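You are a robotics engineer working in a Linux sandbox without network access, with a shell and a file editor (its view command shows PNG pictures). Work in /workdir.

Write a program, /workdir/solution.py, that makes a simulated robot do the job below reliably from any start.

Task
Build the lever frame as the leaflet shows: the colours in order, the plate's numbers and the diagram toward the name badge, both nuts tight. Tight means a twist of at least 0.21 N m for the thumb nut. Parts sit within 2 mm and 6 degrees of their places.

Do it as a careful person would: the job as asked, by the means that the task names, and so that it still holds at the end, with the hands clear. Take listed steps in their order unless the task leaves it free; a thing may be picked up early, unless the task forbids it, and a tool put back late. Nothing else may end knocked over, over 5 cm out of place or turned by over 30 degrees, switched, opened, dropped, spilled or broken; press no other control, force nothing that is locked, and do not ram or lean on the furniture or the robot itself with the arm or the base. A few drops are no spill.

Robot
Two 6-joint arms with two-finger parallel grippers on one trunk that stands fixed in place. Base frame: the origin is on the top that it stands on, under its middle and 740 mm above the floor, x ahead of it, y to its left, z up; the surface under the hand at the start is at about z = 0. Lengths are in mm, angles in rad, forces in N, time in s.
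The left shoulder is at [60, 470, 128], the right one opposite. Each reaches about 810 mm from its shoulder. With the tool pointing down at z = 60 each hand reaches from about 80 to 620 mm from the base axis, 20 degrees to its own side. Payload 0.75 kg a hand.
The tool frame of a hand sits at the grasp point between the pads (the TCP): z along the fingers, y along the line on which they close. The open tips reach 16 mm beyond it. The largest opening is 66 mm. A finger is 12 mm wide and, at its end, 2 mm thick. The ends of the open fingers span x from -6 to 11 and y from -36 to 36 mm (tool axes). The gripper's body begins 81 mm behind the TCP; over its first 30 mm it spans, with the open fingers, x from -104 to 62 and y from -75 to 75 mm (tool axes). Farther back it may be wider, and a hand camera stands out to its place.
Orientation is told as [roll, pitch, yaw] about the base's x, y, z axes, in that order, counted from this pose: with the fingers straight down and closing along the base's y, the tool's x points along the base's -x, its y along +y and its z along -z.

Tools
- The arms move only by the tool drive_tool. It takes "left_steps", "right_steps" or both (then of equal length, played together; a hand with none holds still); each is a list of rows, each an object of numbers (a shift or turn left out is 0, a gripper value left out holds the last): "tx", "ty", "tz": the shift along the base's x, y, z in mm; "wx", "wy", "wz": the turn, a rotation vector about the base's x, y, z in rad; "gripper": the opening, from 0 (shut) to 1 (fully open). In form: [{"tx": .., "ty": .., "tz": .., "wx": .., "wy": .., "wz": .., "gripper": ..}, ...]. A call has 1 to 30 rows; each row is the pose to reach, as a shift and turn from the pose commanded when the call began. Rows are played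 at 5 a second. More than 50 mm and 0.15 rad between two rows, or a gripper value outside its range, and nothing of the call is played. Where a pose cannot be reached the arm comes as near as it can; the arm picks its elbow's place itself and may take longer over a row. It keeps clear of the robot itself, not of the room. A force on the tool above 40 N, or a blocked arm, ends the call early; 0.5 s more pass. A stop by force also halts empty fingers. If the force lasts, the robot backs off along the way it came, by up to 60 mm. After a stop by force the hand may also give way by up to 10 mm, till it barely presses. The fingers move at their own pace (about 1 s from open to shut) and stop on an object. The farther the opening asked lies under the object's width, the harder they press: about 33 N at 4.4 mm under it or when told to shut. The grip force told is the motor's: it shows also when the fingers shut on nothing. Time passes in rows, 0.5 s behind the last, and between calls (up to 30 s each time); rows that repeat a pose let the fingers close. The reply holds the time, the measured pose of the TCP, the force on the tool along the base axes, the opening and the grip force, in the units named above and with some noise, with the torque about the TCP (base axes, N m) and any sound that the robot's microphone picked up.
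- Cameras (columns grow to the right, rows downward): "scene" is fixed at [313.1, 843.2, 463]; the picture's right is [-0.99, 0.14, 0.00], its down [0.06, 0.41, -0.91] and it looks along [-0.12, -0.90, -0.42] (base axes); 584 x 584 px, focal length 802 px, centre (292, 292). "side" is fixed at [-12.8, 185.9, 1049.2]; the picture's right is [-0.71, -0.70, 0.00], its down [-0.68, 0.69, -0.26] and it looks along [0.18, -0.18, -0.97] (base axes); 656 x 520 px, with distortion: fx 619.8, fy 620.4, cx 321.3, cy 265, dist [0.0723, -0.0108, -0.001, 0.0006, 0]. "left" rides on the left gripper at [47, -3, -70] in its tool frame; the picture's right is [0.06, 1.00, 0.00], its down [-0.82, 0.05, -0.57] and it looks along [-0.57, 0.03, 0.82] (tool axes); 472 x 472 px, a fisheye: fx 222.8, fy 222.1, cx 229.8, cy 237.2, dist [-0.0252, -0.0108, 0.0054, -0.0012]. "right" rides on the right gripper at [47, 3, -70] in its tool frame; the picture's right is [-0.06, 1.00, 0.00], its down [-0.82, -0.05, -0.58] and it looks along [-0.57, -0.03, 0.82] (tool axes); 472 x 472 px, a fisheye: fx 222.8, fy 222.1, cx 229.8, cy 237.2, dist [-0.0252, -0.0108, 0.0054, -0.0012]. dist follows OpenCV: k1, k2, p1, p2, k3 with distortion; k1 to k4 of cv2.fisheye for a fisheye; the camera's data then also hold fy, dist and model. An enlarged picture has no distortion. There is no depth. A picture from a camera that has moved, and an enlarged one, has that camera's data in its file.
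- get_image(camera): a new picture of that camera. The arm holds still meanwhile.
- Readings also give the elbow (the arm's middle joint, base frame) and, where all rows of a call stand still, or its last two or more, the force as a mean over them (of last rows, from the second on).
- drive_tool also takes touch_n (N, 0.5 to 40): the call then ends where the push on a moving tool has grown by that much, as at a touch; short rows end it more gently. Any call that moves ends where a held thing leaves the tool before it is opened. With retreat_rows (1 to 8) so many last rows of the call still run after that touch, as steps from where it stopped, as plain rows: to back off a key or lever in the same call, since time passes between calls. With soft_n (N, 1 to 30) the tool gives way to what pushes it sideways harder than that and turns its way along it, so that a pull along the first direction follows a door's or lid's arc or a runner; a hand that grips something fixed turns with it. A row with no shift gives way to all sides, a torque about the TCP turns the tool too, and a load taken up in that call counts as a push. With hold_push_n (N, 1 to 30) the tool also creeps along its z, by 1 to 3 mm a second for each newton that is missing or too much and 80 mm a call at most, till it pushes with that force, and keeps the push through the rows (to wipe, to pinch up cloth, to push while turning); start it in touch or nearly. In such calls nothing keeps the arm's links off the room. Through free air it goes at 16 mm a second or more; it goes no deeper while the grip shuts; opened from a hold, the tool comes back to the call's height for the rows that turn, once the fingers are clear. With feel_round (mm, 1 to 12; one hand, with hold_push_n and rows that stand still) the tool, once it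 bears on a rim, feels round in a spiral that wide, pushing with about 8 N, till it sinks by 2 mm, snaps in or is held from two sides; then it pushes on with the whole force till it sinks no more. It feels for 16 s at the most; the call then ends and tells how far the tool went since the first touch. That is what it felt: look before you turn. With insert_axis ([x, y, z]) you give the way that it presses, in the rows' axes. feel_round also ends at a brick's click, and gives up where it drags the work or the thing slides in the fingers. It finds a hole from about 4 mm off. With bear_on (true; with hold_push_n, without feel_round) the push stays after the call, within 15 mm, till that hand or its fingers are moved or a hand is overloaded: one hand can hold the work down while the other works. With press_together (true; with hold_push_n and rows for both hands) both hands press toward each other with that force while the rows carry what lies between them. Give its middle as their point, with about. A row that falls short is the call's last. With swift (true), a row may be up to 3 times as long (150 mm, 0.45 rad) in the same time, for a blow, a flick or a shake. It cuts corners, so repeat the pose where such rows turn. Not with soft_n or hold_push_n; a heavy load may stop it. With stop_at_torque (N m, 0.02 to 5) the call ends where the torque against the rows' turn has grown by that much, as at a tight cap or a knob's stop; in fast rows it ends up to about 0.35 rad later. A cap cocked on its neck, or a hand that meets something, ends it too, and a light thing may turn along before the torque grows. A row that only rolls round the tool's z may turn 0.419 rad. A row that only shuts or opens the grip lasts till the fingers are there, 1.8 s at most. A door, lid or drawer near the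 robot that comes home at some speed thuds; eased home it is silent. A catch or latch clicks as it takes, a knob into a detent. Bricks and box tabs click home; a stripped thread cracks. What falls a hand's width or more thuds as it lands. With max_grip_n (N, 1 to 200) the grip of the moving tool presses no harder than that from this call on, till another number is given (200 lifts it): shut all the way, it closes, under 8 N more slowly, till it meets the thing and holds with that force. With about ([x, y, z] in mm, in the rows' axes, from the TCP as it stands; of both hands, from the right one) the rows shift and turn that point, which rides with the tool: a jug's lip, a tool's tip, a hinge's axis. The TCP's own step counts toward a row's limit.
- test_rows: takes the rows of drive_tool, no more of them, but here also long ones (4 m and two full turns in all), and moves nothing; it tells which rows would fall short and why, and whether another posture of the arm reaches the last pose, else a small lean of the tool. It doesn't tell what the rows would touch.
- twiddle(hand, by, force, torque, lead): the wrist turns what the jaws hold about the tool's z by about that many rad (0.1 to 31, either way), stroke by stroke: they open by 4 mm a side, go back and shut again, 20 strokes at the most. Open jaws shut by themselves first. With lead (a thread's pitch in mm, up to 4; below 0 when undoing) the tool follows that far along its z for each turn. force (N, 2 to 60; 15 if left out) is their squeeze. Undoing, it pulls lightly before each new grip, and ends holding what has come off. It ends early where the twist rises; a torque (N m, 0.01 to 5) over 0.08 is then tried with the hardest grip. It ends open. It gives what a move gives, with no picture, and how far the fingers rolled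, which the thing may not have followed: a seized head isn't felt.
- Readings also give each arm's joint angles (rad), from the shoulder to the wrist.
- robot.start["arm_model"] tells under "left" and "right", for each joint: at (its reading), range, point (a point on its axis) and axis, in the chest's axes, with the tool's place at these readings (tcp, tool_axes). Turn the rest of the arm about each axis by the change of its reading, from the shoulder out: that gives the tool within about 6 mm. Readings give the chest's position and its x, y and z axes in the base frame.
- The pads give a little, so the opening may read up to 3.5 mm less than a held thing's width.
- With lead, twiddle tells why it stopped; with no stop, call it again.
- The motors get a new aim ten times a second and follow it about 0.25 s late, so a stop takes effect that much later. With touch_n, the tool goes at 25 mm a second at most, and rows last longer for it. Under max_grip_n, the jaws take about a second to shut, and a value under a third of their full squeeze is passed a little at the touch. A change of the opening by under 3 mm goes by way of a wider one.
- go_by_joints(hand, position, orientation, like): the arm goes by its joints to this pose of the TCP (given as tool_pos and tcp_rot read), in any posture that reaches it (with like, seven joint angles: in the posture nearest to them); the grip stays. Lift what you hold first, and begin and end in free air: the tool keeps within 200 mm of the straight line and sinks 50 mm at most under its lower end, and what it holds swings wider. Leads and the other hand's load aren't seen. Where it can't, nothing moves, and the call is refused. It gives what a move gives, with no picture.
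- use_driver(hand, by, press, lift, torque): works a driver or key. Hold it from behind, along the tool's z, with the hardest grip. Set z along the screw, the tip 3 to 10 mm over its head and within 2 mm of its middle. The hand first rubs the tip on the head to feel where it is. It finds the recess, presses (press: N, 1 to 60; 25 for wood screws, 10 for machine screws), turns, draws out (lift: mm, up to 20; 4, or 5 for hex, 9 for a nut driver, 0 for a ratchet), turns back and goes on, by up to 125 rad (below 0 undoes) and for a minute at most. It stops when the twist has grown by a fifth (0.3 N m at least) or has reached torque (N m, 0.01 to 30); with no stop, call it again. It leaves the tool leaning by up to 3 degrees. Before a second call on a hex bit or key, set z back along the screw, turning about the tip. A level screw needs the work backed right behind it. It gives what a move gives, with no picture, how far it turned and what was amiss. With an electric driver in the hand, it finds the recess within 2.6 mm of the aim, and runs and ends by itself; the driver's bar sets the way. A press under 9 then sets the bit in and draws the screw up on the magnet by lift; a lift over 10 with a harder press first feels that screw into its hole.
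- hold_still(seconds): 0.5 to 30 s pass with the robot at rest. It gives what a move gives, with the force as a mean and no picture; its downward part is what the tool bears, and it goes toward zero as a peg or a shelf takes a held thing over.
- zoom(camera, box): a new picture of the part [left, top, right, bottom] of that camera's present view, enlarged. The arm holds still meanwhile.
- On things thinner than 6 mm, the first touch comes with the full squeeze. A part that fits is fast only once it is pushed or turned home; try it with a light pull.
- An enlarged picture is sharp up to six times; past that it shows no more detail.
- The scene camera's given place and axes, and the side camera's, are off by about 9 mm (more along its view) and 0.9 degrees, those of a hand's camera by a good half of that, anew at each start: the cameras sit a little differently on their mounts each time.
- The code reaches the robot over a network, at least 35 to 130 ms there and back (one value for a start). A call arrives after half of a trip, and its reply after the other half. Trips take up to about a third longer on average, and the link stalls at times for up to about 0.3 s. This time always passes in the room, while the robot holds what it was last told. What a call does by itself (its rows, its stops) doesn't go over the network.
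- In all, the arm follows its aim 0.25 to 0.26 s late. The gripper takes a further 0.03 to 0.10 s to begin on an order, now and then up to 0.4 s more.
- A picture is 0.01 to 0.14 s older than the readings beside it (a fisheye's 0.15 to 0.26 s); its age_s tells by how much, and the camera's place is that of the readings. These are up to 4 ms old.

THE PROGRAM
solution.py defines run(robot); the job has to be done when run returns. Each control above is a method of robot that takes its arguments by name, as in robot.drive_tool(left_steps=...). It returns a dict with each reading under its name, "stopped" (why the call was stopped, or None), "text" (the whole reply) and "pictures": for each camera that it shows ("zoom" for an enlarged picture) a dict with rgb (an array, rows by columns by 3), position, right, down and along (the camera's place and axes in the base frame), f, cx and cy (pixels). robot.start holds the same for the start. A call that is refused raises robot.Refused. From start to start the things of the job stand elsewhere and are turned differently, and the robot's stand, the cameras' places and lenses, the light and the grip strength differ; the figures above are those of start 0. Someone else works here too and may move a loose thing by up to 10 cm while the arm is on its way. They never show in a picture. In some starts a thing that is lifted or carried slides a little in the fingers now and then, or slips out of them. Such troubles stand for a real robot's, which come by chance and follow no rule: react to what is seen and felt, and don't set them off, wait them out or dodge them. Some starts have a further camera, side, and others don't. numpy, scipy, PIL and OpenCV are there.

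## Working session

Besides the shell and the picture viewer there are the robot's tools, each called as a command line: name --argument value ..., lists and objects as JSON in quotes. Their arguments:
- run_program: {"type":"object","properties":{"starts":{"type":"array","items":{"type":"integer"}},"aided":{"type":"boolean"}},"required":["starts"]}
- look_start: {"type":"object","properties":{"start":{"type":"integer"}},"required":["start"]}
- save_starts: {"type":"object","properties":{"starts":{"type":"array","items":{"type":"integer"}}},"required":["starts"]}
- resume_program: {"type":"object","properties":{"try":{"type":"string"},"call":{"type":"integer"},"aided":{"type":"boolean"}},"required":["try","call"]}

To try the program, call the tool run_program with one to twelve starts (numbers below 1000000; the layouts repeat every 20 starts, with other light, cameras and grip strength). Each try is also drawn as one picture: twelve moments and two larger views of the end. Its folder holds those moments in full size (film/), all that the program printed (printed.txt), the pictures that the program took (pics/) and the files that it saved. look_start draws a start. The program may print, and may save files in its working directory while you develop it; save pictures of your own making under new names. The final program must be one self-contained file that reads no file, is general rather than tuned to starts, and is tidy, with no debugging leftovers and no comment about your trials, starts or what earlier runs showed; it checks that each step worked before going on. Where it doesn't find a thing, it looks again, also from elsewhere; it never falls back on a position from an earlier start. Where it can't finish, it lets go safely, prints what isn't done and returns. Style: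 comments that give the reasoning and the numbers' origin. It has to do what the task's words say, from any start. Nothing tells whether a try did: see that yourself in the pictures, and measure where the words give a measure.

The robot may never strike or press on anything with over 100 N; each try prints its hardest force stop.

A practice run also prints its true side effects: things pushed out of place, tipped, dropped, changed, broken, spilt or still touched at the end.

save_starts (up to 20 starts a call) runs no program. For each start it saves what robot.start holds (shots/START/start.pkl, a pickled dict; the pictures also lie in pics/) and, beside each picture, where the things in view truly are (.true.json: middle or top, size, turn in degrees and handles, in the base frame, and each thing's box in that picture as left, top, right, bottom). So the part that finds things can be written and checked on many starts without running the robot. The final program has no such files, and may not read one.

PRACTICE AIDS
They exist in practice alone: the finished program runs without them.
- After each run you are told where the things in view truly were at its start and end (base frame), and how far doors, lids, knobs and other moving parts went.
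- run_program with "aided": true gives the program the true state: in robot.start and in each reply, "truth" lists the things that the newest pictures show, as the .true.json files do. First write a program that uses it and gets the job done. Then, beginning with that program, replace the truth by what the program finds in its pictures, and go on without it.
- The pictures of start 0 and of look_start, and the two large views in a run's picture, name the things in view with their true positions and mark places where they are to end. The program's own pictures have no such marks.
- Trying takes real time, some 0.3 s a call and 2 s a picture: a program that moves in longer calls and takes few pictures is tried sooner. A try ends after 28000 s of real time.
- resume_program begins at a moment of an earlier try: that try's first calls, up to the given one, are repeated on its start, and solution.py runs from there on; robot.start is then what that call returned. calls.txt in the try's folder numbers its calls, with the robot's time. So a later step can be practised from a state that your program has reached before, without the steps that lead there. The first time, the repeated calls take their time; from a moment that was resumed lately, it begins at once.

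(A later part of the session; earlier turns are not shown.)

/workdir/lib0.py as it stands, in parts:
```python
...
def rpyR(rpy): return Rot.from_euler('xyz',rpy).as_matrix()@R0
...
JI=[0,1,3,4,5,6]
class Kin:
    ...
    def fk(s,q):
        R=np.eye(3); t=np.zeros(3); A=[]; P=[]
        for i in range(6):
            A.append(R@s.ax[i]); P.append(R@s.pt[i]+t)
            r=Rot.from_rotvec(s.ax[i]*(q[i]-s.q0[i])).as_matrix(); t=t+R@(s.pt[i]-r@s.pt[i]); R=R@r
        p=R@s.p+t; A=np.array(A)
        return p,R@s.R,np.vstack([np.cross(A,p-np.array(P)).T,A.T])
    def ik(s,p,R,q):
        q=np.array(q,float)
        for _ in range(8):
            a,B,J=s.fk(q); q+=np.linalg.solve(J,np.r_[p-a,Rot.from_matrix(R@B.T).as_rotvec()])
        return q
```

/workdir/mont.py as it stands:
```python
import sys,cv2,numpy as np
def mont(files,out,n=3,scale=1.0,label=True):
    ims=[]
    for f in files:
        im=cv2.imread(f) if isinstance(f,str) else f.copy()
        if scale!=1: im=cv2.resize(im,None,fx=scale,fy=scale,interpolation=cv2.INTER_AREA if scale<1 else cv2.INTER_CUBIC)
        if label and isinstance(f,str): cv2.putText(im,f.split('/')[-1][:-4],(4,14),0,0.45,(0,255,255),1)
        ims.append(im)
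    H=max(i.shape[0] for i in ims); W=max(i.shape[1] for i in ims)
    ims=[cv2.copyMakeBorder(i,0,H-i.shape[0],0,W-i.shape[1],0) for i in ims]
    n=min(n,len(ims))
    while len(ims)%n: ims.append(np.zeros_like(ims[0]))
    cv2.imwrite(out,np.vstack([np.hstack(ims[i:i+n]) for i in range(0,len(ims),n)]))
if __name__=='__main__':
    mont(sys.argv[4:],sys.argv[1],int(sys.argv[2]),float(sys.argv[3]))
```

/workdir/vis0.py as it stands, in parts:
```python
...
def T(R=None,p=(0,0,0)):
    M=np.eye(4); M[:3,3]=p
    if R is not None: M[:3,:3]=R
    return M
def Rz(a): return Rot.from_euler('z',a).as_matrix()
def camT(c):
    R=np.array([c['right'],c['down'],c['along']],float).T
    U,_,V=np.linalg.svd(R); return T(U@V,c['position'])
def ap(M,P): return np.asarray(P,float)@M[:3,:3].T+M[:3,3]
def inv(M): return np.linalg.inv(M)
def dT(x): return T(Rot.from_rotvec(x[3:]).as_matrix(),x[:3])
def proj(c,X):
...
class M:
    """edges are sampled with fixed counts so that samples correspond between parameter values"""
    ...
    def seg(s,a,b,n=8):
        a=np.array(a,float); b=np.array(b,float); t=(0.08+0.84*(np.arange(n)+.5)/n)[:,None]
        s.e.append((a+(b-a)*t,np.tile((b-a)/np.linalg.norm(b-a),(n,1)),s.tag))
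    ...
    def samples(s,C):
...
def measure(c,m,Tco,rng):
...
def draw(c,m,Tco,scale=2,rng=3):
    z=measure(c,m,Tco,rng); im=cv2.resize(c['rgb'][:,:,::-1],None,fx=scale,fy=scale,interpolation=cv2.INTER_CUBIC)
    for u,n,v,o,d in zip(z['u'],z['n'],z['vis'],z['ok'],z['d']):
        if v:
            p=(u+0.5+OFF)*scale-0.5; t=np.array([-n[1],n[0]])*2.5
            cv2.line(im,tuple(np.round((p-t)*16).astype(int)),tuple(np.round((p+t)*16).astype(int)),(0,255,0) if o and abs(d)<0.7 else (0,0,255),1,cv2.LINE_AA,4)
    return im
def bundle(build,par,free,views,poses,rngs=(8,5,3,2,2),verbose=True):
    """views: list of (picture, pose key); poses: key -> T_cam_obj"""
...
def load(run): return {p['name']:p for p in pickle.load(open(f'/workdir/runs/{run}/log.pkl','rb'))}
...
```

```bash
cd /workdir; python3 -c "
import pickle,numpy as np
np.set_printoptions(precision=1,suppress=True,linewidth=170)
o=pickle.load(open('runs/007_start13/fr.pkl','rb'))
for tag,t,pc,p,r,q,F in o:
    if tag!='up': print(tag,t,p-pc,p,r*1e3,F)
"
```

```text
zero 2.8 [-2.1 -0.3  2. ] [267.9  99.7 162. ] [-4. -5.  0.] [0.3, -0.6, 1.6]
zero 3.6 [-2.2 -0.2  1.8] [267.8  99.8 161.8] [-4. -5.  0.] [0.0, -1.1, 1.1]
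zero 4.4 [-1.9  0.   1.7] [268.1 100.  161.7] [-4. -5.  0.] [0.5, -0.8, 1.0]
zero 5.2 [-1.9  0.1  1.6] [268.1 100.1 161.6] [-4. -5.  0.] [1.2, -1.0, 0.9]
zero 6.1 [-2.   0.1  1.4] [268.  100.1 161.4] [-4. -5.  0.] [-0.5, 0.2, 1.4]
zero 6.9 [-2.   0.1  1.2] [268.  100.1 161.2] [-2. -5.  0.] [0.5, -0.3, 1.9]
x.2 7.7 [-2.3  0.3  1. ] [267.9 100.3 161. ] [-2. -5.  0.] [-0.2, 0.8, 0.5]
x.2 8.5 [-2.5  0.3  0.7] [267.9 100.3 160.7] [-2. -5.  0.] [-0.8, 2.3, 0.1]
x.2 9.3 [-2.5  0.4  0.6] [268.1 100.4 160.6] [-2. -5.  2.] [-2.0, 1.6, 0.2]
x.2 10.2 [-2.6  0.4  0.6] [268.2 100.4 160.6] [-2. -5.  2.] [-1.0, 0.3, -0.5]
x.2 11.0 [-2.6  0.5  0.6] [268.4 100.5 160.6] [-2. -5.  2.] [-0.5, 1.8, 0.1]
x.2 11.8 [-2.2  0.8  0.7] [269.  100.8 160.7] [ 0. -5.  2.] [0.2, -0.6, 0.4]
x.2 12.6 [-2.2  1.1  0.7] [269.2 101.1 160.7] [ 0. -3.  2.] [-1.6, 1.2, -0.5]
x.2 13.4 [-2.4  1.1  0.7] [269.2 101.1 160.7] [ 0. -3.  2.] [-0.2, 1.4, 0.2]
x.2 14.2 [-2.5  1.1  0.8] [269.3 101.1 160.8] [ 0. -3.  2.] [-0.2, 1.1, -1.3]
x.2 15.1 [-2.5  1.2  0.8] [269.5 101.2 160.8] [ 0. -3.  2.] [-1.0, 0.8, -1.1]
x.2 15.9 [-2.5  1.4  0.7] [269.7 101.4 160.7] [ 0. -3.  2.] [-0.9, 2.3, 0.0]
x.2 16.7 [-1.7  2.   0.7] [270.7 102.  160.7] [ 0. -3.  2.] [-0.1, 1.8, -0.1]
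x.2 17.6 [-1.8  2.   0.7] [270.8 102.  160.7] [ 0. -3.  2.] [-0.5, 1.2, -0.5]
x.2 18.4 [-2.   2.   0.7] [270.8 102.  160.7] [ 0. -3.  2.] [-0.9, 2.0, -1.3]
z-.5 19.2 [-2.   2.   1.2] [270.8 102.  160.7] [ 0. -3.  2.] [-0.6, 1.5, -0.2]
z-.5 20.1 [-1.9  2.   1.7] [270.9 102.  160.7] [ 0. -3.  2.] [-1.2, 0.7, 0.3]
z-.5 20.9 [-1.9  1.9  2.2] [270.9 101.9 160.7] [ 0. -3.  2.] [-0.7, 1.3, 0.3]
z-.5 21.7 [-1.9  1.9  2.6] [270.9 101.9 160.6] [ 2. -4.  2.] [-0.1, 0.2, 1.3]
z-.5 22.5 [-1.8  1.7  3. ] [271.  101.7 160.5] [ 0. -5.  2.] [0.9, 0.5, 1.4]
z-.5 23.3 [-1.8  1.7  3.4] [271.  101.7 160.4] [ 0. -5.  2.] [-0.3, 0.6, 0.5]
z-.5 24.1 [-1.7  1.7  3.8] [271.1 101.7 160.3] [ 0. -5.  2.] [0.4, 0.0, 0.5]
z-.5 24.9 [-1.4  1.7  4. ] [271.4 101.7 160. ] [ 0. -5.  2.] [0.4, -0.5, 1.6]
z-.5 25.8 [-1.2  1.2  4.5] [271.6 101.2 160. ] [-3. -7.  2.] [0.2, -0.2, 2.4]
z-.5 26.6 [-1.2  1.2  4.8] [271.6 101.2 159.8] [-3. -7.  2.] [0.5, 0.3, 1.0]
z-.5 27.4 [-1.1  1.2  4.7] [271.7 101.2 159.2] [-2. -5.  2.] [-0.7, 0.5, 0.9]
z-.5 28.2 [-1.   0.9  5. ] [271.8 100.9 159. ] [-2. -5.  2.] [-0.7, 0.6, 0.9]
z-.5 29.0 [-1.1  0.9  4. ] [271.7 100.9 157.5] [-3. -7.  2.] [0.2, -1.5, 1.5]
z-.5 29.8 [-1.2  1.   4.3] [271.6 101.  157.3] [-2. -7.  2.] [0.8, -1.4, 1.3]
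z-.5n4 31.2 [-1.   0.8  3.5] [271.8 100.8 156. ] [-3. -7.  2.] [0.3, -0.1, 1.3]
z-.5n4 32.6 [-1.2  1.2  3.5] [271.6 101.2 155.5] [-2. -7.  2.] [-0.6, -0.2, 1.7]
z-.5n4 34.0 [-1.1  0.8  3.3] [271.7 100.8 154.8] [-3. -7.  2.] [0.3, -1.2, 1.5]
z-.5n4 35.4 [-1.2  1.   3.3] [271.6 101.  154.3] [-3. -7.  2.] [0.5, -1.7, 0.8]
z-.5n4 36.9 [-1.4  1.2  3.4] [271.4 101.2 153.9] [-2. -7.  2.] [0.5, -0.6, 0.8]
z-.5n4 38.3 [-1.4  1.2  3.6] [271.4 101.2 153.6] [-2. -6.  2.] [-0.7, 0.3, 2.0]
z-.5n4 39.7 [-1.1  1.2  4. ] [271.7 101.2 153.5] [-3. -7.  2.] [0.2, -1.0, 1.0]
z-.5n4 41.1 [-1.1  1.2  3.6] [271.7 101.2 152.6] [-3. -7.  2.] [-0.1, -1.5, 1.7]
down 43.5 [-1.3  1.5  3.1] [271.5 101.5 152.1] [ 0. -5.  2.] [0.0, -1.7, 1.1]
down 46.0 [-1.2  1.4  4.6] [271.6 101.4 153.6] [-2. -7.  1.] [0.0, -0.9, 2.1]
down 48.4 [-1.2  2.2  2. ] [271.6 102.2 151. ] [ 0. -6.  2.] [1.1, -1.2, 1.7]
down 50.8 [-0.7  1.   3.8] [272.1 101.  152.8] [-4. -7.  2.] [0.5, -1.1, 2.2]
down 53.2 [-1.   1.5  3.3] [271.8 101.5 152.3] [-2. -5.  2.] [1.5, -0.9, 2.2]
downslow 57.3 [-0.5  0.4  5. ] [272.3 100.4 154. ] [-5. -9.  2.] [0.0, -0.3, 1.5]
downslow 61.3 [-0.9  1.   3.4] [271.9 101.  152.4] [-2. -7.  2.] [0.0, -1.9, 1.8]
downslow 65.4 [-0.8  0.9  4.5] [272.  100.9 153.5] [-2. -7.  2.] [1.0, -0.5, 0.2]
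downslow 69.4 [-0.6  0.9  4.6] [272.2 100.9 153.6] [-4. -7.  2.] [0.2, -0.5, 1.3]
downslow 73.4 [-1.1  1.2  3.6] [271.7 101.2 152.6] [-1. -7.  1.] [1.4, -1.1, 2.5]
downtouch 75.5 [-0.1  0.7  3.5] [272.7 100.7 152.5] [-3. -7.  2.] [1.4, -1.0, 1.4]
downtouch 77.7 [-0.4  1.   4.1] [272.4 101.  153.1] [-4. -7.  1.] [-0.4, 0.4, 2.4]
downtouch 79.8 [-0.5  1.5  3.4] [272.3 101.5 152.4] [-2. -7.  2.] [0.2, -1.3, 1.0]
downtouch 81.9 [ 0.3 -0.1  5.4] [273.1  99.9 154.4] [-5. -9.  2.] [0.2, -0.6, 0.9]
```

```bash
cd /workdir; cat > fitkin.py <<'EOF'
from vis0 import *
from lib0 import Kin,rpyR,JI
np.set_printoptions(precision=2,suppress=True,linewidth=170)
L=load('005_start13'); par,poses=pickle.load(open('base_fit.pkl','rb'))
st=pickle.load(open('shots/13/start.pkl','rb')); K=Kin(st,'left')
X0=inv(T(rpyR(st['left_tcp_rot']),st['left_tool_pos']))@camT(st['pictures']['left'])
obs=[]
for k in range(11):
    c=L[f'v{k}']; Tr=camT(c)@inv(X0); qr=np.array(c['read']['left_joint angles'])[JI]; q=K.ik(Tr[:3,3],Tr[:3,:3],qr)
    print(k,(q-qr)*1e3); obs.append((q,poses[k]@T(None,(0,0.43,1))))
def grav(q):
    p,R,J=K.fk(q); a=J[3:]; 
    # lever of gravity about each joint for a mass near the wrist
    w=p-R[:,2]*100; Jw=J[:3]+np.cross(a.T,w-p).T
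    return -Jw[2]/400
def run(use):
    def res(x,show=False):
        out=[]; TB=T(Rz(np.radians(-91)+x[2]*.01),(287+x[0],35+x[1],0))
        for q,Q in obs:
            p,R,_=K.fk(q+x[3:9]*.01+use*x[15:21]*.01*grav(q)); Tc=T(R,p)@X0@dT(x[9:15]*[1,1,1,.01,.01,.01])
            E=Tc@Q@inv(TB); pt=ap(inv(E),p-[0,0,60]*np.array(1))-(p-[0,0,60]*np.array(1)); r=np.degrees(Rot.from_matrix(E[:3,:3]).as_rotvec())
            if show: print(pt,r)
            out+=[pt/0.3,r/0.1]
        return np.r_[np.concatenate(out),x[:3]/0.5,x[3:9]/6,x[9:12]/4,x[12:15]/0.7,x[15:21]/3]
    r=least_squares(res,np.zeros(21)); print('base',r.x[:3],'dq(deg)',np.degrees(r.x[3:9]*.01),'cam',r.x[9:15],'comp',r.x[15:]); res(r.x,True)
run(0);run(1)
for s in range(0,20,5):
    st=pickle.load(open(f'shots/{s}/start.pkl','rb'))
    for h in('left','right'): print((inv(T(rpyR(st[h+'_tcp_rot']),st[h+'_tool_pos']))@camT(st['pictures'][h]))[:3].ravel())
EOF
python3 fitkin.py
```

```text
0 [-1.97  0.02  2.35 -0.22 -2.38 -0.18]
1 [-1.32 -0.31  0.93 -0.33 -0.85 -0.67]
2 [-0.12 -0.39  2.42  0.49 -0.89 -0.2 ]
3 [-2.28 -0.19 -1.09 -0.3  -0.87 -2.29]
4 [-3.09  0.54  0.61  0.14 -2.38  0.63]
5 [-2.47 -2.08  1.48  0.42 -1.38 -2.38]
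6 [-1.41 -0.11  0.33 -0.35 -0.18 -1.69]
7 [-0.83  0.04 -1.26  0.25  0.43 -0.65]
8 [-0.82 -0.93  0.67 -0.22  1.11 -1.27]
9 [-1.22 -2.96  3.61 -0.54 -1.38 -0.59]
10 [-0.94  0.74 -1.65  0.01  0.83 -1.81]
base [ 0.79 -1.46 -0.13] dq(deg) [-1.64  0.02  0.16  4.42  0.37  1.76] cam [-0.47  8.47 -7.66  0.47 -0.94 -0.7 ] comp [0. 0. 0. 0. 0. 0.]
[-0.06  0.23  0.09] [0.04 0.06 0.02]
[ 0.23 -0.08 -0.05] [ 0.   -0.16  0.07]
[ 0.02  0.14 -0.18] [-0.09  0.08 -0.04]
[-0.38  0.13  0.17] [ 0.04  0.06 -0.02]
[-0.22 -0.36  0.35] [ 0.08  0.07 -0.11]
[-0.06 -0.08  0.14] [ 0.07 -0.04  0.02]
[-0.04  0.24 -0.28] [0.14 0.07 0.01]
[ 0.15  0.15 -0.12] [ 0.04 -0.05 -0.03]
[ 0.13  0.18 -0.29] [ 0.06 -0.04  0.06]
[ 0.09 -0.08 -0.07] [-0.01 -0.12 -0.02]
[-0.14  0.05 -0.02] [ 0.08 -0.01  0.04]
base [ 0.66 -1.21 -0.14] dq(deg) [-1.65 -0.31 -0.09  4.43  0.36  1.74] cam [-0.49  8.3  -7.51  0.46 -0.93 -0.7 ] comp [ 0.    0.37  0.79  0.72 -0.09 -0.01]
[-0.02  0.19  0.12] [0.04 0.06 0.01]
[ 0.26 -0.04 -0.25] [-0.03 -0.18  0.07]
[-0.01  0.14  0.12] [-0.05  0.09 -0.04]
[-0.35  0.1   0.13] [ 0.02  0.09 -0.01]
[-0.26 -0.3   0.17] [ 0.05  0.12 -0.08]
[-0.04 -0.13  0.15] [ 0.06 -0.04  0.02]
[-0.03  0.2  -0.35] [0.11 0.06 0.  ]
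[0.12 0.14 0.02] [ 0.06 -0.03 -0.03]
[ 0.11  0.19 -0.28] [ 0.06 -0.07  0.05]
[ 0.09 -0.01 -0.12] [-0.03 -0.1  -0.03]
[-0.11 -0.05  0.04] [ 0.09 -0.03  0.04]
[  0.06  -0.82  -0.57  46.64   1.     0.05   0.03  -2.97   0.    -0.57   0.82 -71.19]
[ -0.06  -0.82  -0.57  48.28   1.    -0.05  -0.03   3.67  -0.    -0.57   0.82 -69.48]
[  0.06  -0.82  -0.57  46.85   1.     0.05   0.03  -2.53   0.    -0.57   0.82 -70.97]
[ -0.06  -0.82  -0.57  47.91   1.    -0.05  -0.04   2.6    0.    -0.58   0.82 -69.51]
[  0.06  -0.82  -0.58  47.03   1.     0.05   0.04  -2.97  -0.    -0.58   0.82 -71.52]
[ -0.06  -0.82  -0.57  47.7    1.    -0.05  -0.03   3.77  -0.    -0.58   0.82 -69.38]
[  0.06  -0.82  -0.57  47.37   1.     0.05   0.03  -2.24   0.    -0.58   0.82 -71.12]
[ -0.06  -0.82  -0.57  47.76   1.    -0.05  -0.03   1.96  -0.    -0.58   0.82 -69.46]
```

```bash
cd /workdir; cat > fitfing.py <<'EOF'
from vis0 import *
from lib0 import rpyR
from mont import mont
np.set_printoptions(precision=2,suppress=True,linewidth=170)
L=load('005_start13')
def X0of(c,h): return inv(T(rpyR(c['read'][h+'_tcp_rot']),c['read'][h+'_tool_pos']))@camT(c)
for h in('left','right'):
    for g in(1,0.75,0.5,0.25,0): c=L[f'f{h}{g}']; print(h,c['read'][h+'_finger_gap'],X0of(c,h)[:3,3],X0of(L[f'fz{h}{g}'],h)[:3,3])
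ims=[]
for n in ['fzleft1','fzleft0.25','fzright1','fzright0.25']:
    im=L[n]['rgb'][:,:,::-1].astype(np.float32); im=(255*(im/255)**0.55).astype(np.uint8)
    for k in range(0,472,50): cv2.line(im,(k,0),(k,6),(0,0,255)); cv2.line(im,(0,k),(6,k),(0,0,255))
    ims.append(im)
mont(ims,'v/a.png',4)
c=L['fzleft0.25']; print(c['f'],c['cx'],c['cy'])
EOF
python3 fitfing.py
```

```text
left 65.9 [ 49.    -2.98 -69.34] [ 49.    -2.88 -69.34]
left 50.0 [ 48.82  -2.94 -69.74] [ 48.82  -2.94 -69.74]
left 33.1 [ 48.85  -2.89 -69.74] [ 48.85  -2.89 -69.74]
left 16.1 [ 48.92  -3.2  -69.44] [ 48.92  -3.2  -69.44]
left 0.0 [ 48.82  -3.34 -69.54] [ 48.82  -3.34 -69.54]
right 66.3 [ 48.38   3.01 -69.63] [ 48.38   3.01 -69.63]
right 50.1 [ 48.38   3.11 -69.63] [ 48.38   3.11 -69.63]
right 32.8 [ 48.38   3.01 -69.63] [ 48.38   3.01 -69.63]
right 16.9 [ 48.41   2.94 -69.58] [ 48.41   2.94 -69.58]
right 0.0 [ 48.2    3.14 -69.78] [ 48.2    3.14 -69.78]
439.7 235.3 255.8
```

View /workdir/v/a.png

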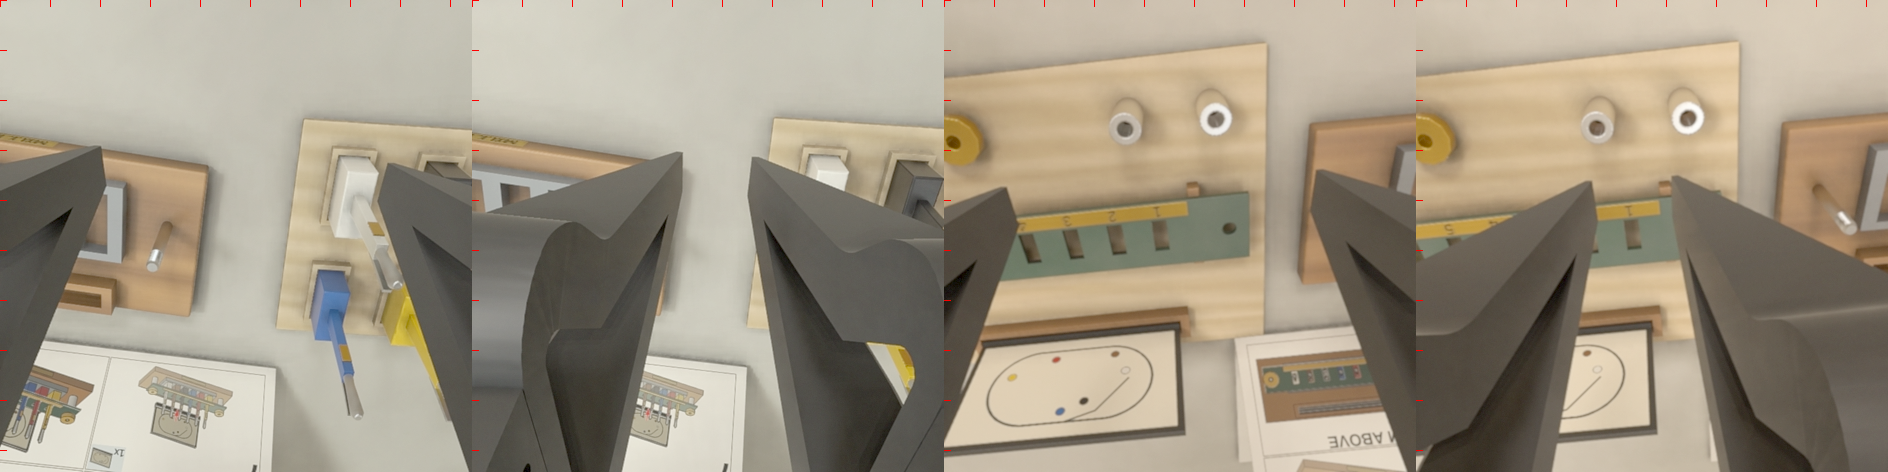

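```bash
cd /workdir; sed -i 's/^    print(k,(q-qr)\*1e3); /    Tt=T(rpyR(c["read"]["left_tcp_rot"]),c["read"]["left_tool_pos"]); q=K.ik(Tt[:3,3],Tt[:3,:3],qr); E=inv(Tt)@camT(c); print(k,(q-qr)*1e3,E[:3,3],Rot.from_matrix(E[:3,:3]@X0[:3,:3].T).as_rotvec()*1e3); /' fitkin.py; python3 fitkin.py | head -23; python3 -c "
from vis0 import *
from lib0 import rpyR
np.set_printoptions(precision=2,suppress=True,linewidth=170)
L=load('005_start13')
for k in range(0,40,3):
    c=L[f's{k}']; print((inv(T(rpyR(c['read']['left_tcp_rot']),c['read']['left_tool_pos']))@camT(c))[:3,3],end=' ')
"
```

```text
0 [-1.15  2.05 -1.84 -0.98  1.44  0.44] [ 48.89  -2.58 -69.17] [ 1.83 -0.04 -0.23]
1 [-0.68  0.21 -0.47 -0.57  1.14  0.13] [ 48.85  -2.79 -69.26] [ 1.08 -0.32  0.1 ]
2 [ 0.66  0.95 -0.18 -0.32  0.12  0.6 ] [ 48.81  -2.62 -69.45] [0.07 0.84 0.08]
3 [-1.09 -0.99 -0.37 -0.35 -0.15 -1.85] [ 48.56  -3.12 -69.1 ] [ 0.19  0.03 -0.64]
4 [-1.88 -0.43  0.4   0.75 -1.75  0.  ] [ 48.88  -2.95 -68.73] [-0.92 -0.32 -0.56]
5 [-1.   -1.79  0.8  -0.55 -1.49 -2.03] [ 48.98  -2.44 -69.44] [ 0.76  0.76 -1.25]
6 [-0.09  0.56 -0.15 -0.53 -0.63 -1.05] [ 49.42  -2.55 -69.63] [ 0.29  0.14 -0.71]
7 [ 0.64 -0.34 -0.13 -1.73  0.83  0.63] [ 48.99  -3.54 -69.67] [-1.25  1.93 -0.26]
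8 [-0.79 -0.39  0.87 -0.34  0.26 -0.38] [ 49.18  -2.82 -69.78] [-0.04  0.14  1.05]
9 [-0.82 -1.98  2.47 -0.94 -1.03 -0.73] [ 48.95  -2.73 -69.57] [ 0.33  0.38 -0.41]
10 [-0.15 -0.12 -0.1  -0.47 -0.28 -0.24] [ 48.63  -3.04 -69.52] [-0.11  0.41  0.65]
base [ 0.75 -1.42 -0.04] dq(deg) [-1.72 -0.    0.09  4.46  0.44  1.74] cam [-0.44  7.83 -7.39  0.48 -0.92 -0.69] comp [0. 0. 0. 0. 0. 0.]
[-0.04  0.26 -0.19] [ 0.12  0.09 -0.01]
[ 0.31 -0.06 -0.21] [ 0.03 -0.12  0.08]
[-0.03  0.3  -0.24] [-0.11  0.06 -0.04]
[-0.22 -0.1   0.19] [0.05 0.08 0.  ]
[-0.27 -0.27  0.14] [ 0.04  0.11 -0.09]
[-0.01 -0.05  0.1 ] [ 0.04 -0.09 -0.04]
[-0.15  0.25 -0.07] [ 0.1   0.06 -0.02]
[0.06 0.14 0.03] [ 0.1  -0.09 -0.04]
[ 0.04  0.13 -0.11] [ 0.04 -0.03  0.1 ]
[ 0.01 -0.22  0.08] [-0.02 -0.1  -0.04]
[0.02 0.13 0.01] [ 0.05 -0.    0.09]
[ 48.67  -2.98 -69.59] [ 48.57  -2.84 -69.89] [ 48.57  -2.74 -69.69] [ 48.77  -2.74 -69.69] [ 48.61  -3.   -69.51] [ 48.72  -2.77 -69.49] [ 48.66  -2.94 -69.61] [ 48.66  -2.98 -69.51] [ 48.75  -2.48 -69.53] [ 48.63  -2.59 -69.29] [ 48.87  -2.65 -69.4 ] [ 48.87  -2.85 -69.6 ] [ 48.73  -2.59 -69.49] [ 49.06  -2.88 -69.34] 
```

```bash
cd /workdir; cat > fitfing.py <<'EOF'
from vis0 import *
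from lib0 import rpyR
from mont import mont
np.set_printoptions(precision=2,suppress=True,linewidth=170)
L=load('005_start13')
def X0of(c,h): return inv(T(rpyR(c['read'][h+'_tcp_rot']),c['read'][h+'_tool_pos']))@camT(c)
par=dict(xa=4.5,xb=-3.5,y0=0,t=1.2,cx=22,cy=15,dx=-20,dy=2.5,ex=22,ey=2.5,zt=16)
def fing(p,gap):
    m=M()
    for s in(-1,1):
        y=lambda v:s*(gap/2+p['y0']+v)
        m.seg((p['xa'],y(0),p['zt']),(p['xb'],y(0),p['zt']),8)
        m.seg((p['xa'],y(p['t']),p['zt']),(p['xa']+(p['cx']-p['xa'])*.75,y(p['t']+(p['cy']-p['t'])*.75),p['zt']-30),20)
        m.seg((p['xb'],y(0),p['zt']),(p['dx'],y(p['dy']),p['zt']-40),20)
    return m
obs={('left',1):[(100,147),(105,183),(0,183),(0,425),(388,163),(378,198),(460,198),(472,455)],('left',.25):[(210,153),(210,187),(85,216),(148,471),(281,156),(277,192),(400,221),(322,471)],
('right',1):[(62,187),(73,221),(0,213),(0,370),(374,170),(369,207),(472,195),(472,430)],('right',.25):[(175,181),(181,216),(10,285),(120,471),(257,176),(258,212),(440,262),(330,471)]}
poses={}
for h in('left','right'):
    X=X0of(L[f'fz{h}1'],h)
    def res(x):
        o=[]
        for g in(1,.25):
            c=L[f'fz{h}{g}']; gap=c['read'][h+'_finger_gap']; u=np.array(obs[h,g])[[0,1,4,5]]
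            P=[(4.5,-gap/2,16),(-3.5,-gap/2,16),(4.5,gap/2,16),(-3.5,gap/2,16)]
            o.append((proj(c,ap(inv(T(None,x)@X),P))-u).ravel())
        return np.concatenate(o)
    r=least_squares(res,np.zeros(3)); print(h,r.x,r.fun); poses[h]=inv(T(None,r.x)@X)
keys=['left','right']; views=[(L[f'{z}{h}{g}'],h,L[f'{z}{h}{g}']['read'][h+'_finger_gap']) for h in keys for g in(1,.75,.5,.25) for z in('fz',)]
free=['xb','y0','t','cx','cy','dx','dy']; P0=dict(poses)
for rng in(16,12,8,5,3,2,2):
    Z=[measure(c,fing(par,g),poses[h],rng) for c,h,g in views]
    def unpack(x):
        p=dict(par); p.update({n:par[n]+x[i] for i,n in enumerate(free)})
        return p,{k:poses[k]@dT(x[len(free)+6*i:len(free)+6*i+6]*[1,1,1,.01,.01,.01]) for i,k in enumerate(keys)}
    def res(x):
        p,Q=unpack(x); out=[x*0.02]+[Rot.from_matrix(Q[k][:3,:3]@P0[k][:3,:3].T).as_rotvec()*100 for k in keys]
        for (c,k,g),z in zip(views,Z):
            P=fing(p,g).samples(np.zeros(3))[0][z['ok']]; out.append(((proj(c,ap(Q[k],P))-z['q'][z['ok']])*z['n'][z['ok']]).sum(1))
        return np.concatenate(out)
    r=least_squares(res,np.zeros(len(free)+12),loss='cauchy',f_scale=max(.5,rng/4),max_nfev=10); par,poses=unpack(r.x)
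print(np.median(abs(r.fun)),{k:round(float(v),2) for k,v in par.items()})
for h in keys: print(h,inv(poses[h])[:3,3],np.degrees(Rot.from_matrix(poses[h][:3,:3].T@P0[h][:3,:3]).as_rotvec()))
mont([draw(c,fing(par,g),poses[h],1) for c,h,g in views[::2]]+[draw(L[f'f{h}{g}'],fing(par,L[f'f{h}{g}']['read'][h+'_finger_gap']),poses[h],1) for h in keys for g in(1,0)],'v/a.png',4,0.8)
EOF
python3 fitfing.py
```

```text
left [-5.4  -1.87 -9.86] [ 0.21  1.26 -0.85 -2.36 -0.1   1.65  1.3  -2.38  0.45  1.54 -0.47 -0.62 -0.27  2.54 -0.26 -1.96]
right [-3.96  3.48  0.19] [-0.11  1.34 -0.91 -0.42  0.17  0.98  0.78 -2.19  1.43  0.97  0.36 -1.21 -0.98  1.55 -0.77 -1.23]
0.3033290410448376 {'xa': 4.5, 'xb': -6.86, 'y0': -0.08, 't': -6.63, 'cx': 15.17, 'cy': 17.17, 'dx': -21.26, 'dy': 4.16, 'ex': 22.0, 'ey': 2.5, 'zt': 16.0}
left [ 42.03  -3.92 -79.84] [0.4  0.01 0.1 ]
right [ 44.59   6.69 -69.4 ] [ 0.01 -1.09 -0.15]
```

View /workdir/v/a.png

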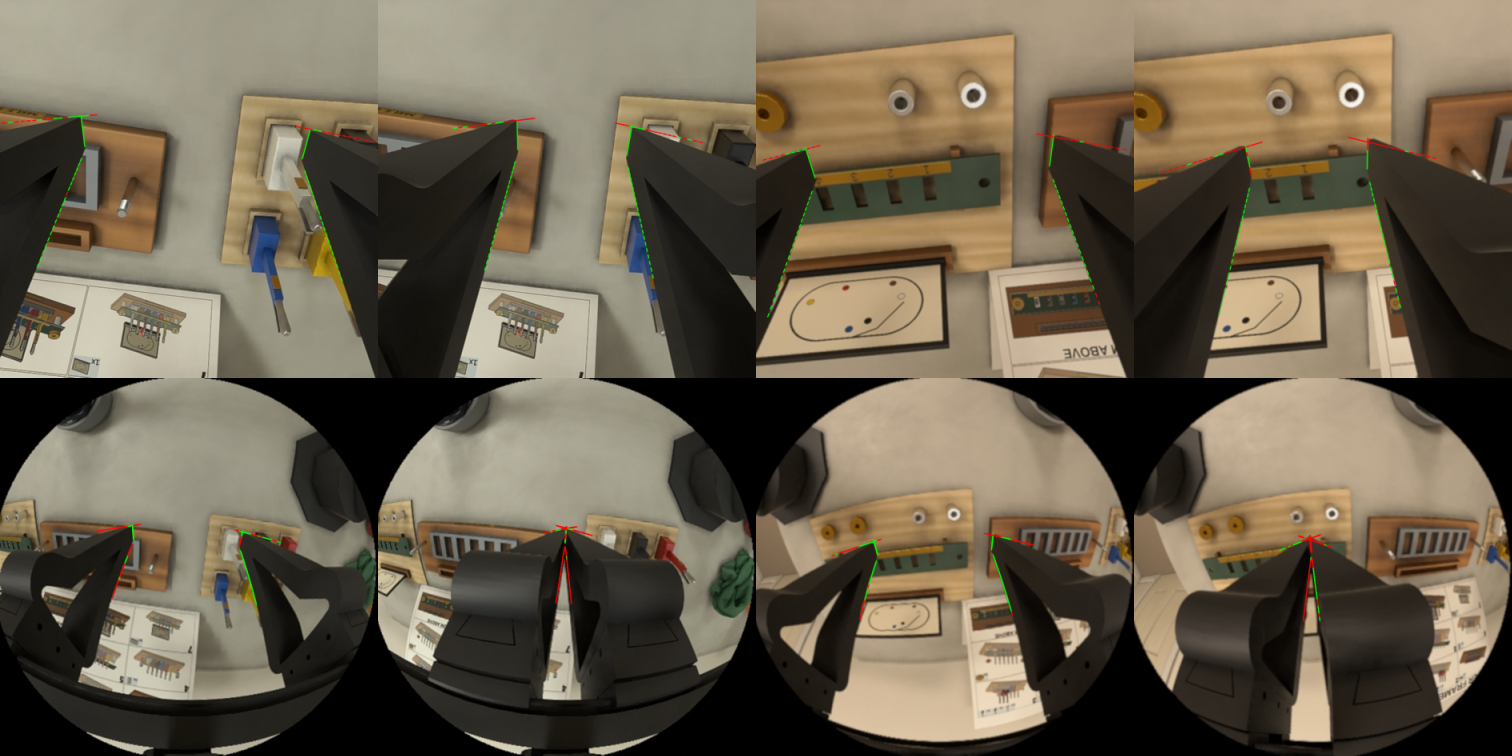

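```bash
cd /workdir; python3 - <<'EOF'
s=open('fitfing.py').read()
s=s.replace("free=['xb','y0','t','cx','cy','dx','dy']; P0=dict(poses)\nfor rng in(16,12,8,5,3,2,2):","""def res(x):
    o=[]
    for (h,g),u in obs.items():
        c=L[f'fz{h}{g}']; gap=c['read'][h+'_finger_gap']
        for s,uu in((-1,u[2]),(1,u[6])):
            a,b=proj(c,ap(poses[h],[(4.5,s*(gap/2+1.2),16),(x[0],s*(gap/2+x[1]),-24)])); t=(b-a)/np.linalg.norm(b-a); o.append(t[0]*(uu-a)[1]-t[1]*(uu-a)[0])
    return np.array(o)
r=least_squares(res,[22,15],loss='soft_l1'); print(r.x,r.fun); par.update(cx=r.x[0],cy=r.x[1],dx=-19.5,dy=3.5,xb=-4.5)
free=['xb','y0','t','cx','cy','dx','dy']; P0=dict(poses)
for rng in(5,4,3,2,2):""")
s+="""
F=fing(par,66); P=F.samples(np.zeros(3))[0]; offs=[]
for s in range(20):
    st=pickle.load(open(f'shots/{s}/start.pkl','rb'))
    for h in keys:
        c=st['pictures'][h]; X=X0of(L[f'fz{h}1'],h); g=cv2.GaussianBlur(c['rgb'].max(2).astype(np.float32),(0,0),1.); g=np.log(g+10)
        P,D,_=F.samples(np.zeros(3)); best=(-1,None); gx,gy=cv2.Sobel(g,5,1,0),cv2.Sobel(g,5,0,1)
        G=np.array(np.meshgrid(*[np.arange(-16,16.1,1.)]*3)).reshape(3,-1).T
        u0=proj(c,ap(inv(X),P)); t=proj(c,ap(inv(X),P+D))-u0; t/=np.linalg.norm(t,axis=1,keepdims=True)
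        U=proj(c,ap(inv(X),(P[None]-G[:,None]).reshape(-1,3))).round().astype(int).clip(0,471).reshape(len(G),-1,2)
        sc=np.minimum(abs(gx[U[...,1],U[...,0]]*t[:,1]-gy[U[...,1],U[...,0]]*t[:,0]),1.0).sum(1)
        Q=inv(T(None,G[sc.argmax()])@X); _,p=bundle(lambda _:F,{},[],[(c,0)],{0:Q},(3,2,2),False); E=inv(p[0]); z=measure(c,F,p[0],2)
        offs.append(np.r_[E[:3,3]-X[:3,3],np.degrees(Rot.from_matrix(E[:3,:3]@X[:3,:3].T).as_rotvec()),G[sc.argmax()],(z['ok']&(abs(z['d'])<.5)).mean()])
offs=np.array(offs); print(offs[:12]); print(offs.mean(0),offs.std(0)); print(offs[::2].mean(0),offs[1::2].mean(0))
"""
open('fitfing.py','w').write(s)
EOF
python3 fitfing.py
```

```text
left [-5.4  -1.87 -9.86] [ 0.21  1.26 -0.85 -2.36 -0.1   1.65  1.3  -2.38  0.45  1.54 -0.47 -0.62 -0.27  2.54 -0.26 -1.96]
right [-3.96  3.48  0.19] [-0.11  1.34 -0.91 -0.42  0.17  0.98  0.78 -2.19  1.43  0.97  0.36 -1.21 -0.98  1.55 -0.77 -1.23]
[-1.68 41.71] [ -0.14   0.44  -7.7   -0.84   3.51 -11.14  -8.94  -0.99]
0.2236910915647096 {'xa': 4.5, 'xb': 0.38, 'y0': -0.08, 't': 11.99, 'cx': -13.67, 'cy': 75.53, 'dx': -14.05, 'dy': 4.14, 'ex': 22.0, 'ey': 2.5, 'zt': 16.0}
left [ 49.21  -3.31 -79.98] [0.61 0.05 0.41]
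right [ 51.63   6.7  -69.55] [ 0.   -0.94 -0.13]
[[ 4.53  2.4  -5.49 -0.04  0.17 -0.78  5.    3.   -4.    0.59]
 [-2.42  0.9   8.56 -0.15 -0.62  0.44 -3.    1.   10.    0.78]
 [-7.18  0.76  8.21 -1.05  0.08 -1.93 -8.    4.    8.    0.65]
 [ 3.37  4.18 -2.23  0.75 -0.41  1.74  4.    1.   -1.    0.53]
 [ 0.93 -3.86 -1.48 -0.46 -0.09 -0.02  1.   -3.   -3.    0.71]
 [-2.58 -2.19  3.35 -0.37 -1.67  0.42 -5.   -2.    2.    0.85]
 [-1.01  3.65 -1.37  1.14 -0.22  1.23 -1.    1.   -1.    0.58]
 [-2.42 -2.34  1.31  0.75 -1.1   0.79 -4.   -5.    1.    0.86]
 [-0.37  6.69 -1.23  1.15  0.4   1.39  1.    4.   -1.    0.59]
 [ 0.06 -1.47 -5.72 -0.43  0.19  0.19  1.   -1.   -5.    0.61]
 [-0.6   6.89  5.52  1.    0.56  1.78  0.    4.    8.    0.53]
 [ 1.11 -1.66 -7.84 -1.    1.09 -0.82  2.    1.   -5.    0.49]]
[ 1.53  0.7  -0.79  0.2  -0.2   0.48  1.35 -0.1  -0.35  0.61] [4.73 6.09 6.38 1.17 1.59 1.2  4.68 4.43 6.5  0.11]
[ 1.62  1.05 -0.42  0.09 -0.25  0.39  1.55  0.55  0.25  0.59] [ 1.44  0.34 -1.16  0.32 -0.14  0.56  1.15 -0.75 -0.95  0.63]
```

```bash
cd /workdir; python3 - <<'EOF'
s=open('fitfing.py').read()
s=s.replace("r=least_squares(res,[22,15],loss='soft_l1'); print(r.x,r.fun); par.update(cx=r.x[0],cy=r.x[1],dx=-19.5,dy=3.5,xb=-4.5)","r=least_squares(lambda x:res([x[0],15]),[12],loss='soft_l1'); print(r.x,r.fun); par.update(cx=r.x[0],cy=15,dx=-19.5,dy=3.5,xb=-4.5)")
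s=s.replace("free=['xb','y0','t','cx','cy','dx','dy']; P0","free=['xb','y0','cx','dx','dy']; P0").replace("for rng in(5,4,3,2,2):","for rng in(8,5,4,3,2,2):")
s=s.replace("mont([draw(c,fing(par,g),poses[h],1) for c,h,g in views[::2]]+[draw(L[f'f{h}{g}'],fing(par,L[f'f{h}{g}']['read'][h+'_finger_gap']),poses[h],1) for h in keys for g in(1,0)],'v/a.png',4,0.8)","mont([draw(c,fing(par,g),poses[h],2)[250:650] for c,h,g in [views[i] for i in(0,3,4,7)]],'v/a.png',2,0.9)")
open('fitfing.py','w').write(s)
EOF
python3 fitfing.py
```

```text
left [-5.4  -1.87 -9.86] [ 0.21  1.26 -0.85 -2.36 -0.1   1.65  1.3  -2.38  0.45  1.54 -0.47 -0.62 -0.27  2.54 -0.26 -1.96]
right [-3.96  3.48  0.19] [-0.11  1.34 -0.91 -0.42  0.17  0.98  0.78 -2.19  1.43  0.97  0.36 -1.21 -0.98  1.55 -0.77 -1.23]
[11.39] [ -6.11   6.45  -0.12  -0.52  -0.04  -9.02  -3.58 -24.9 ]
0.24391398604004882 {'xa': 4.5, 'xb': -5.68, 'y0': 0.03, 't': 1.2, 'cx': 13.48, 'cy': 15.0, 'dx': -20.04, 'dy': 3.88, 'ex': 22.0, 'ey': 2.5, 'zt': 16.0}
left [ 42.28  -3.79 -80.76] [0.49 0.64 0.1 ]
right [ 44.31   6.89 -70.69] [-0.    0.05  0.06]
[[ -2.45   3.18  -6.21   0.16   0.96  -0.4   -2.     4.    -4.     0.9 ]
 [ -9.2    0.7    7.89  -0.21   0.17   0.34  -9.     0.     8.     0.99]
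 [-13.02   4.59   9.02   0.19   0.12   0.18 -13.     4.    10.     0.96]
 [ -3.5    1.12  -4.27  -0.03   0.35   0.15  -3.     1.    -4.     0.81]
 [ -6.    -4.05  -2.27  -0.53   0.66  -0.12  -5.    -3.    -1.     1.  ]
 [ -9.63  -2.65   2.6   -0.53  -0.57   0.19 -10.    -2.     3.     0.85]
 [ -7.36  -0.41  -1.36  -0.25  -0.06  -0.68  -7.     1.    -2.     0.94]
 [ -9.96  -4.04   0.32   0.13   0.44  -0.01  -9.    -4.     0.     0.94]
 [ -6.44   2.91  -1.5   -0.23   0.44  -0.3   -6.     4.    -1.     0.94]
 [ -5.7   -0.19  -5.58   0.09  -0.23   0.7   -6.    -1.    -5.     0.9 ]
 [ -6.35   2.89   5.46  -0.51   0.19  -0.11  -6.     4.     6.     0.99]
 [ -4.13   0.73  -7.68  -0.1    0.07   0.15  -4.     1.    -7.     0.94]]
[-5.88 -0.45 -1.39 -0.17  0.3  -0.03 -5.62 -0.12 -0.68  0.93] [4.15 3.07 5.76 0.36 0.46 0.42 4.27 3.18 5.8  0.07]
[-5.89  0.24 -1.25 -0.35  0.33 -0.32 -5.6   1.15 -0.45  0.95] [-5.87 -1.13 -1.53  0.02  0.27  0.27 -5.65 -1.4  -0.9   0.91]
```

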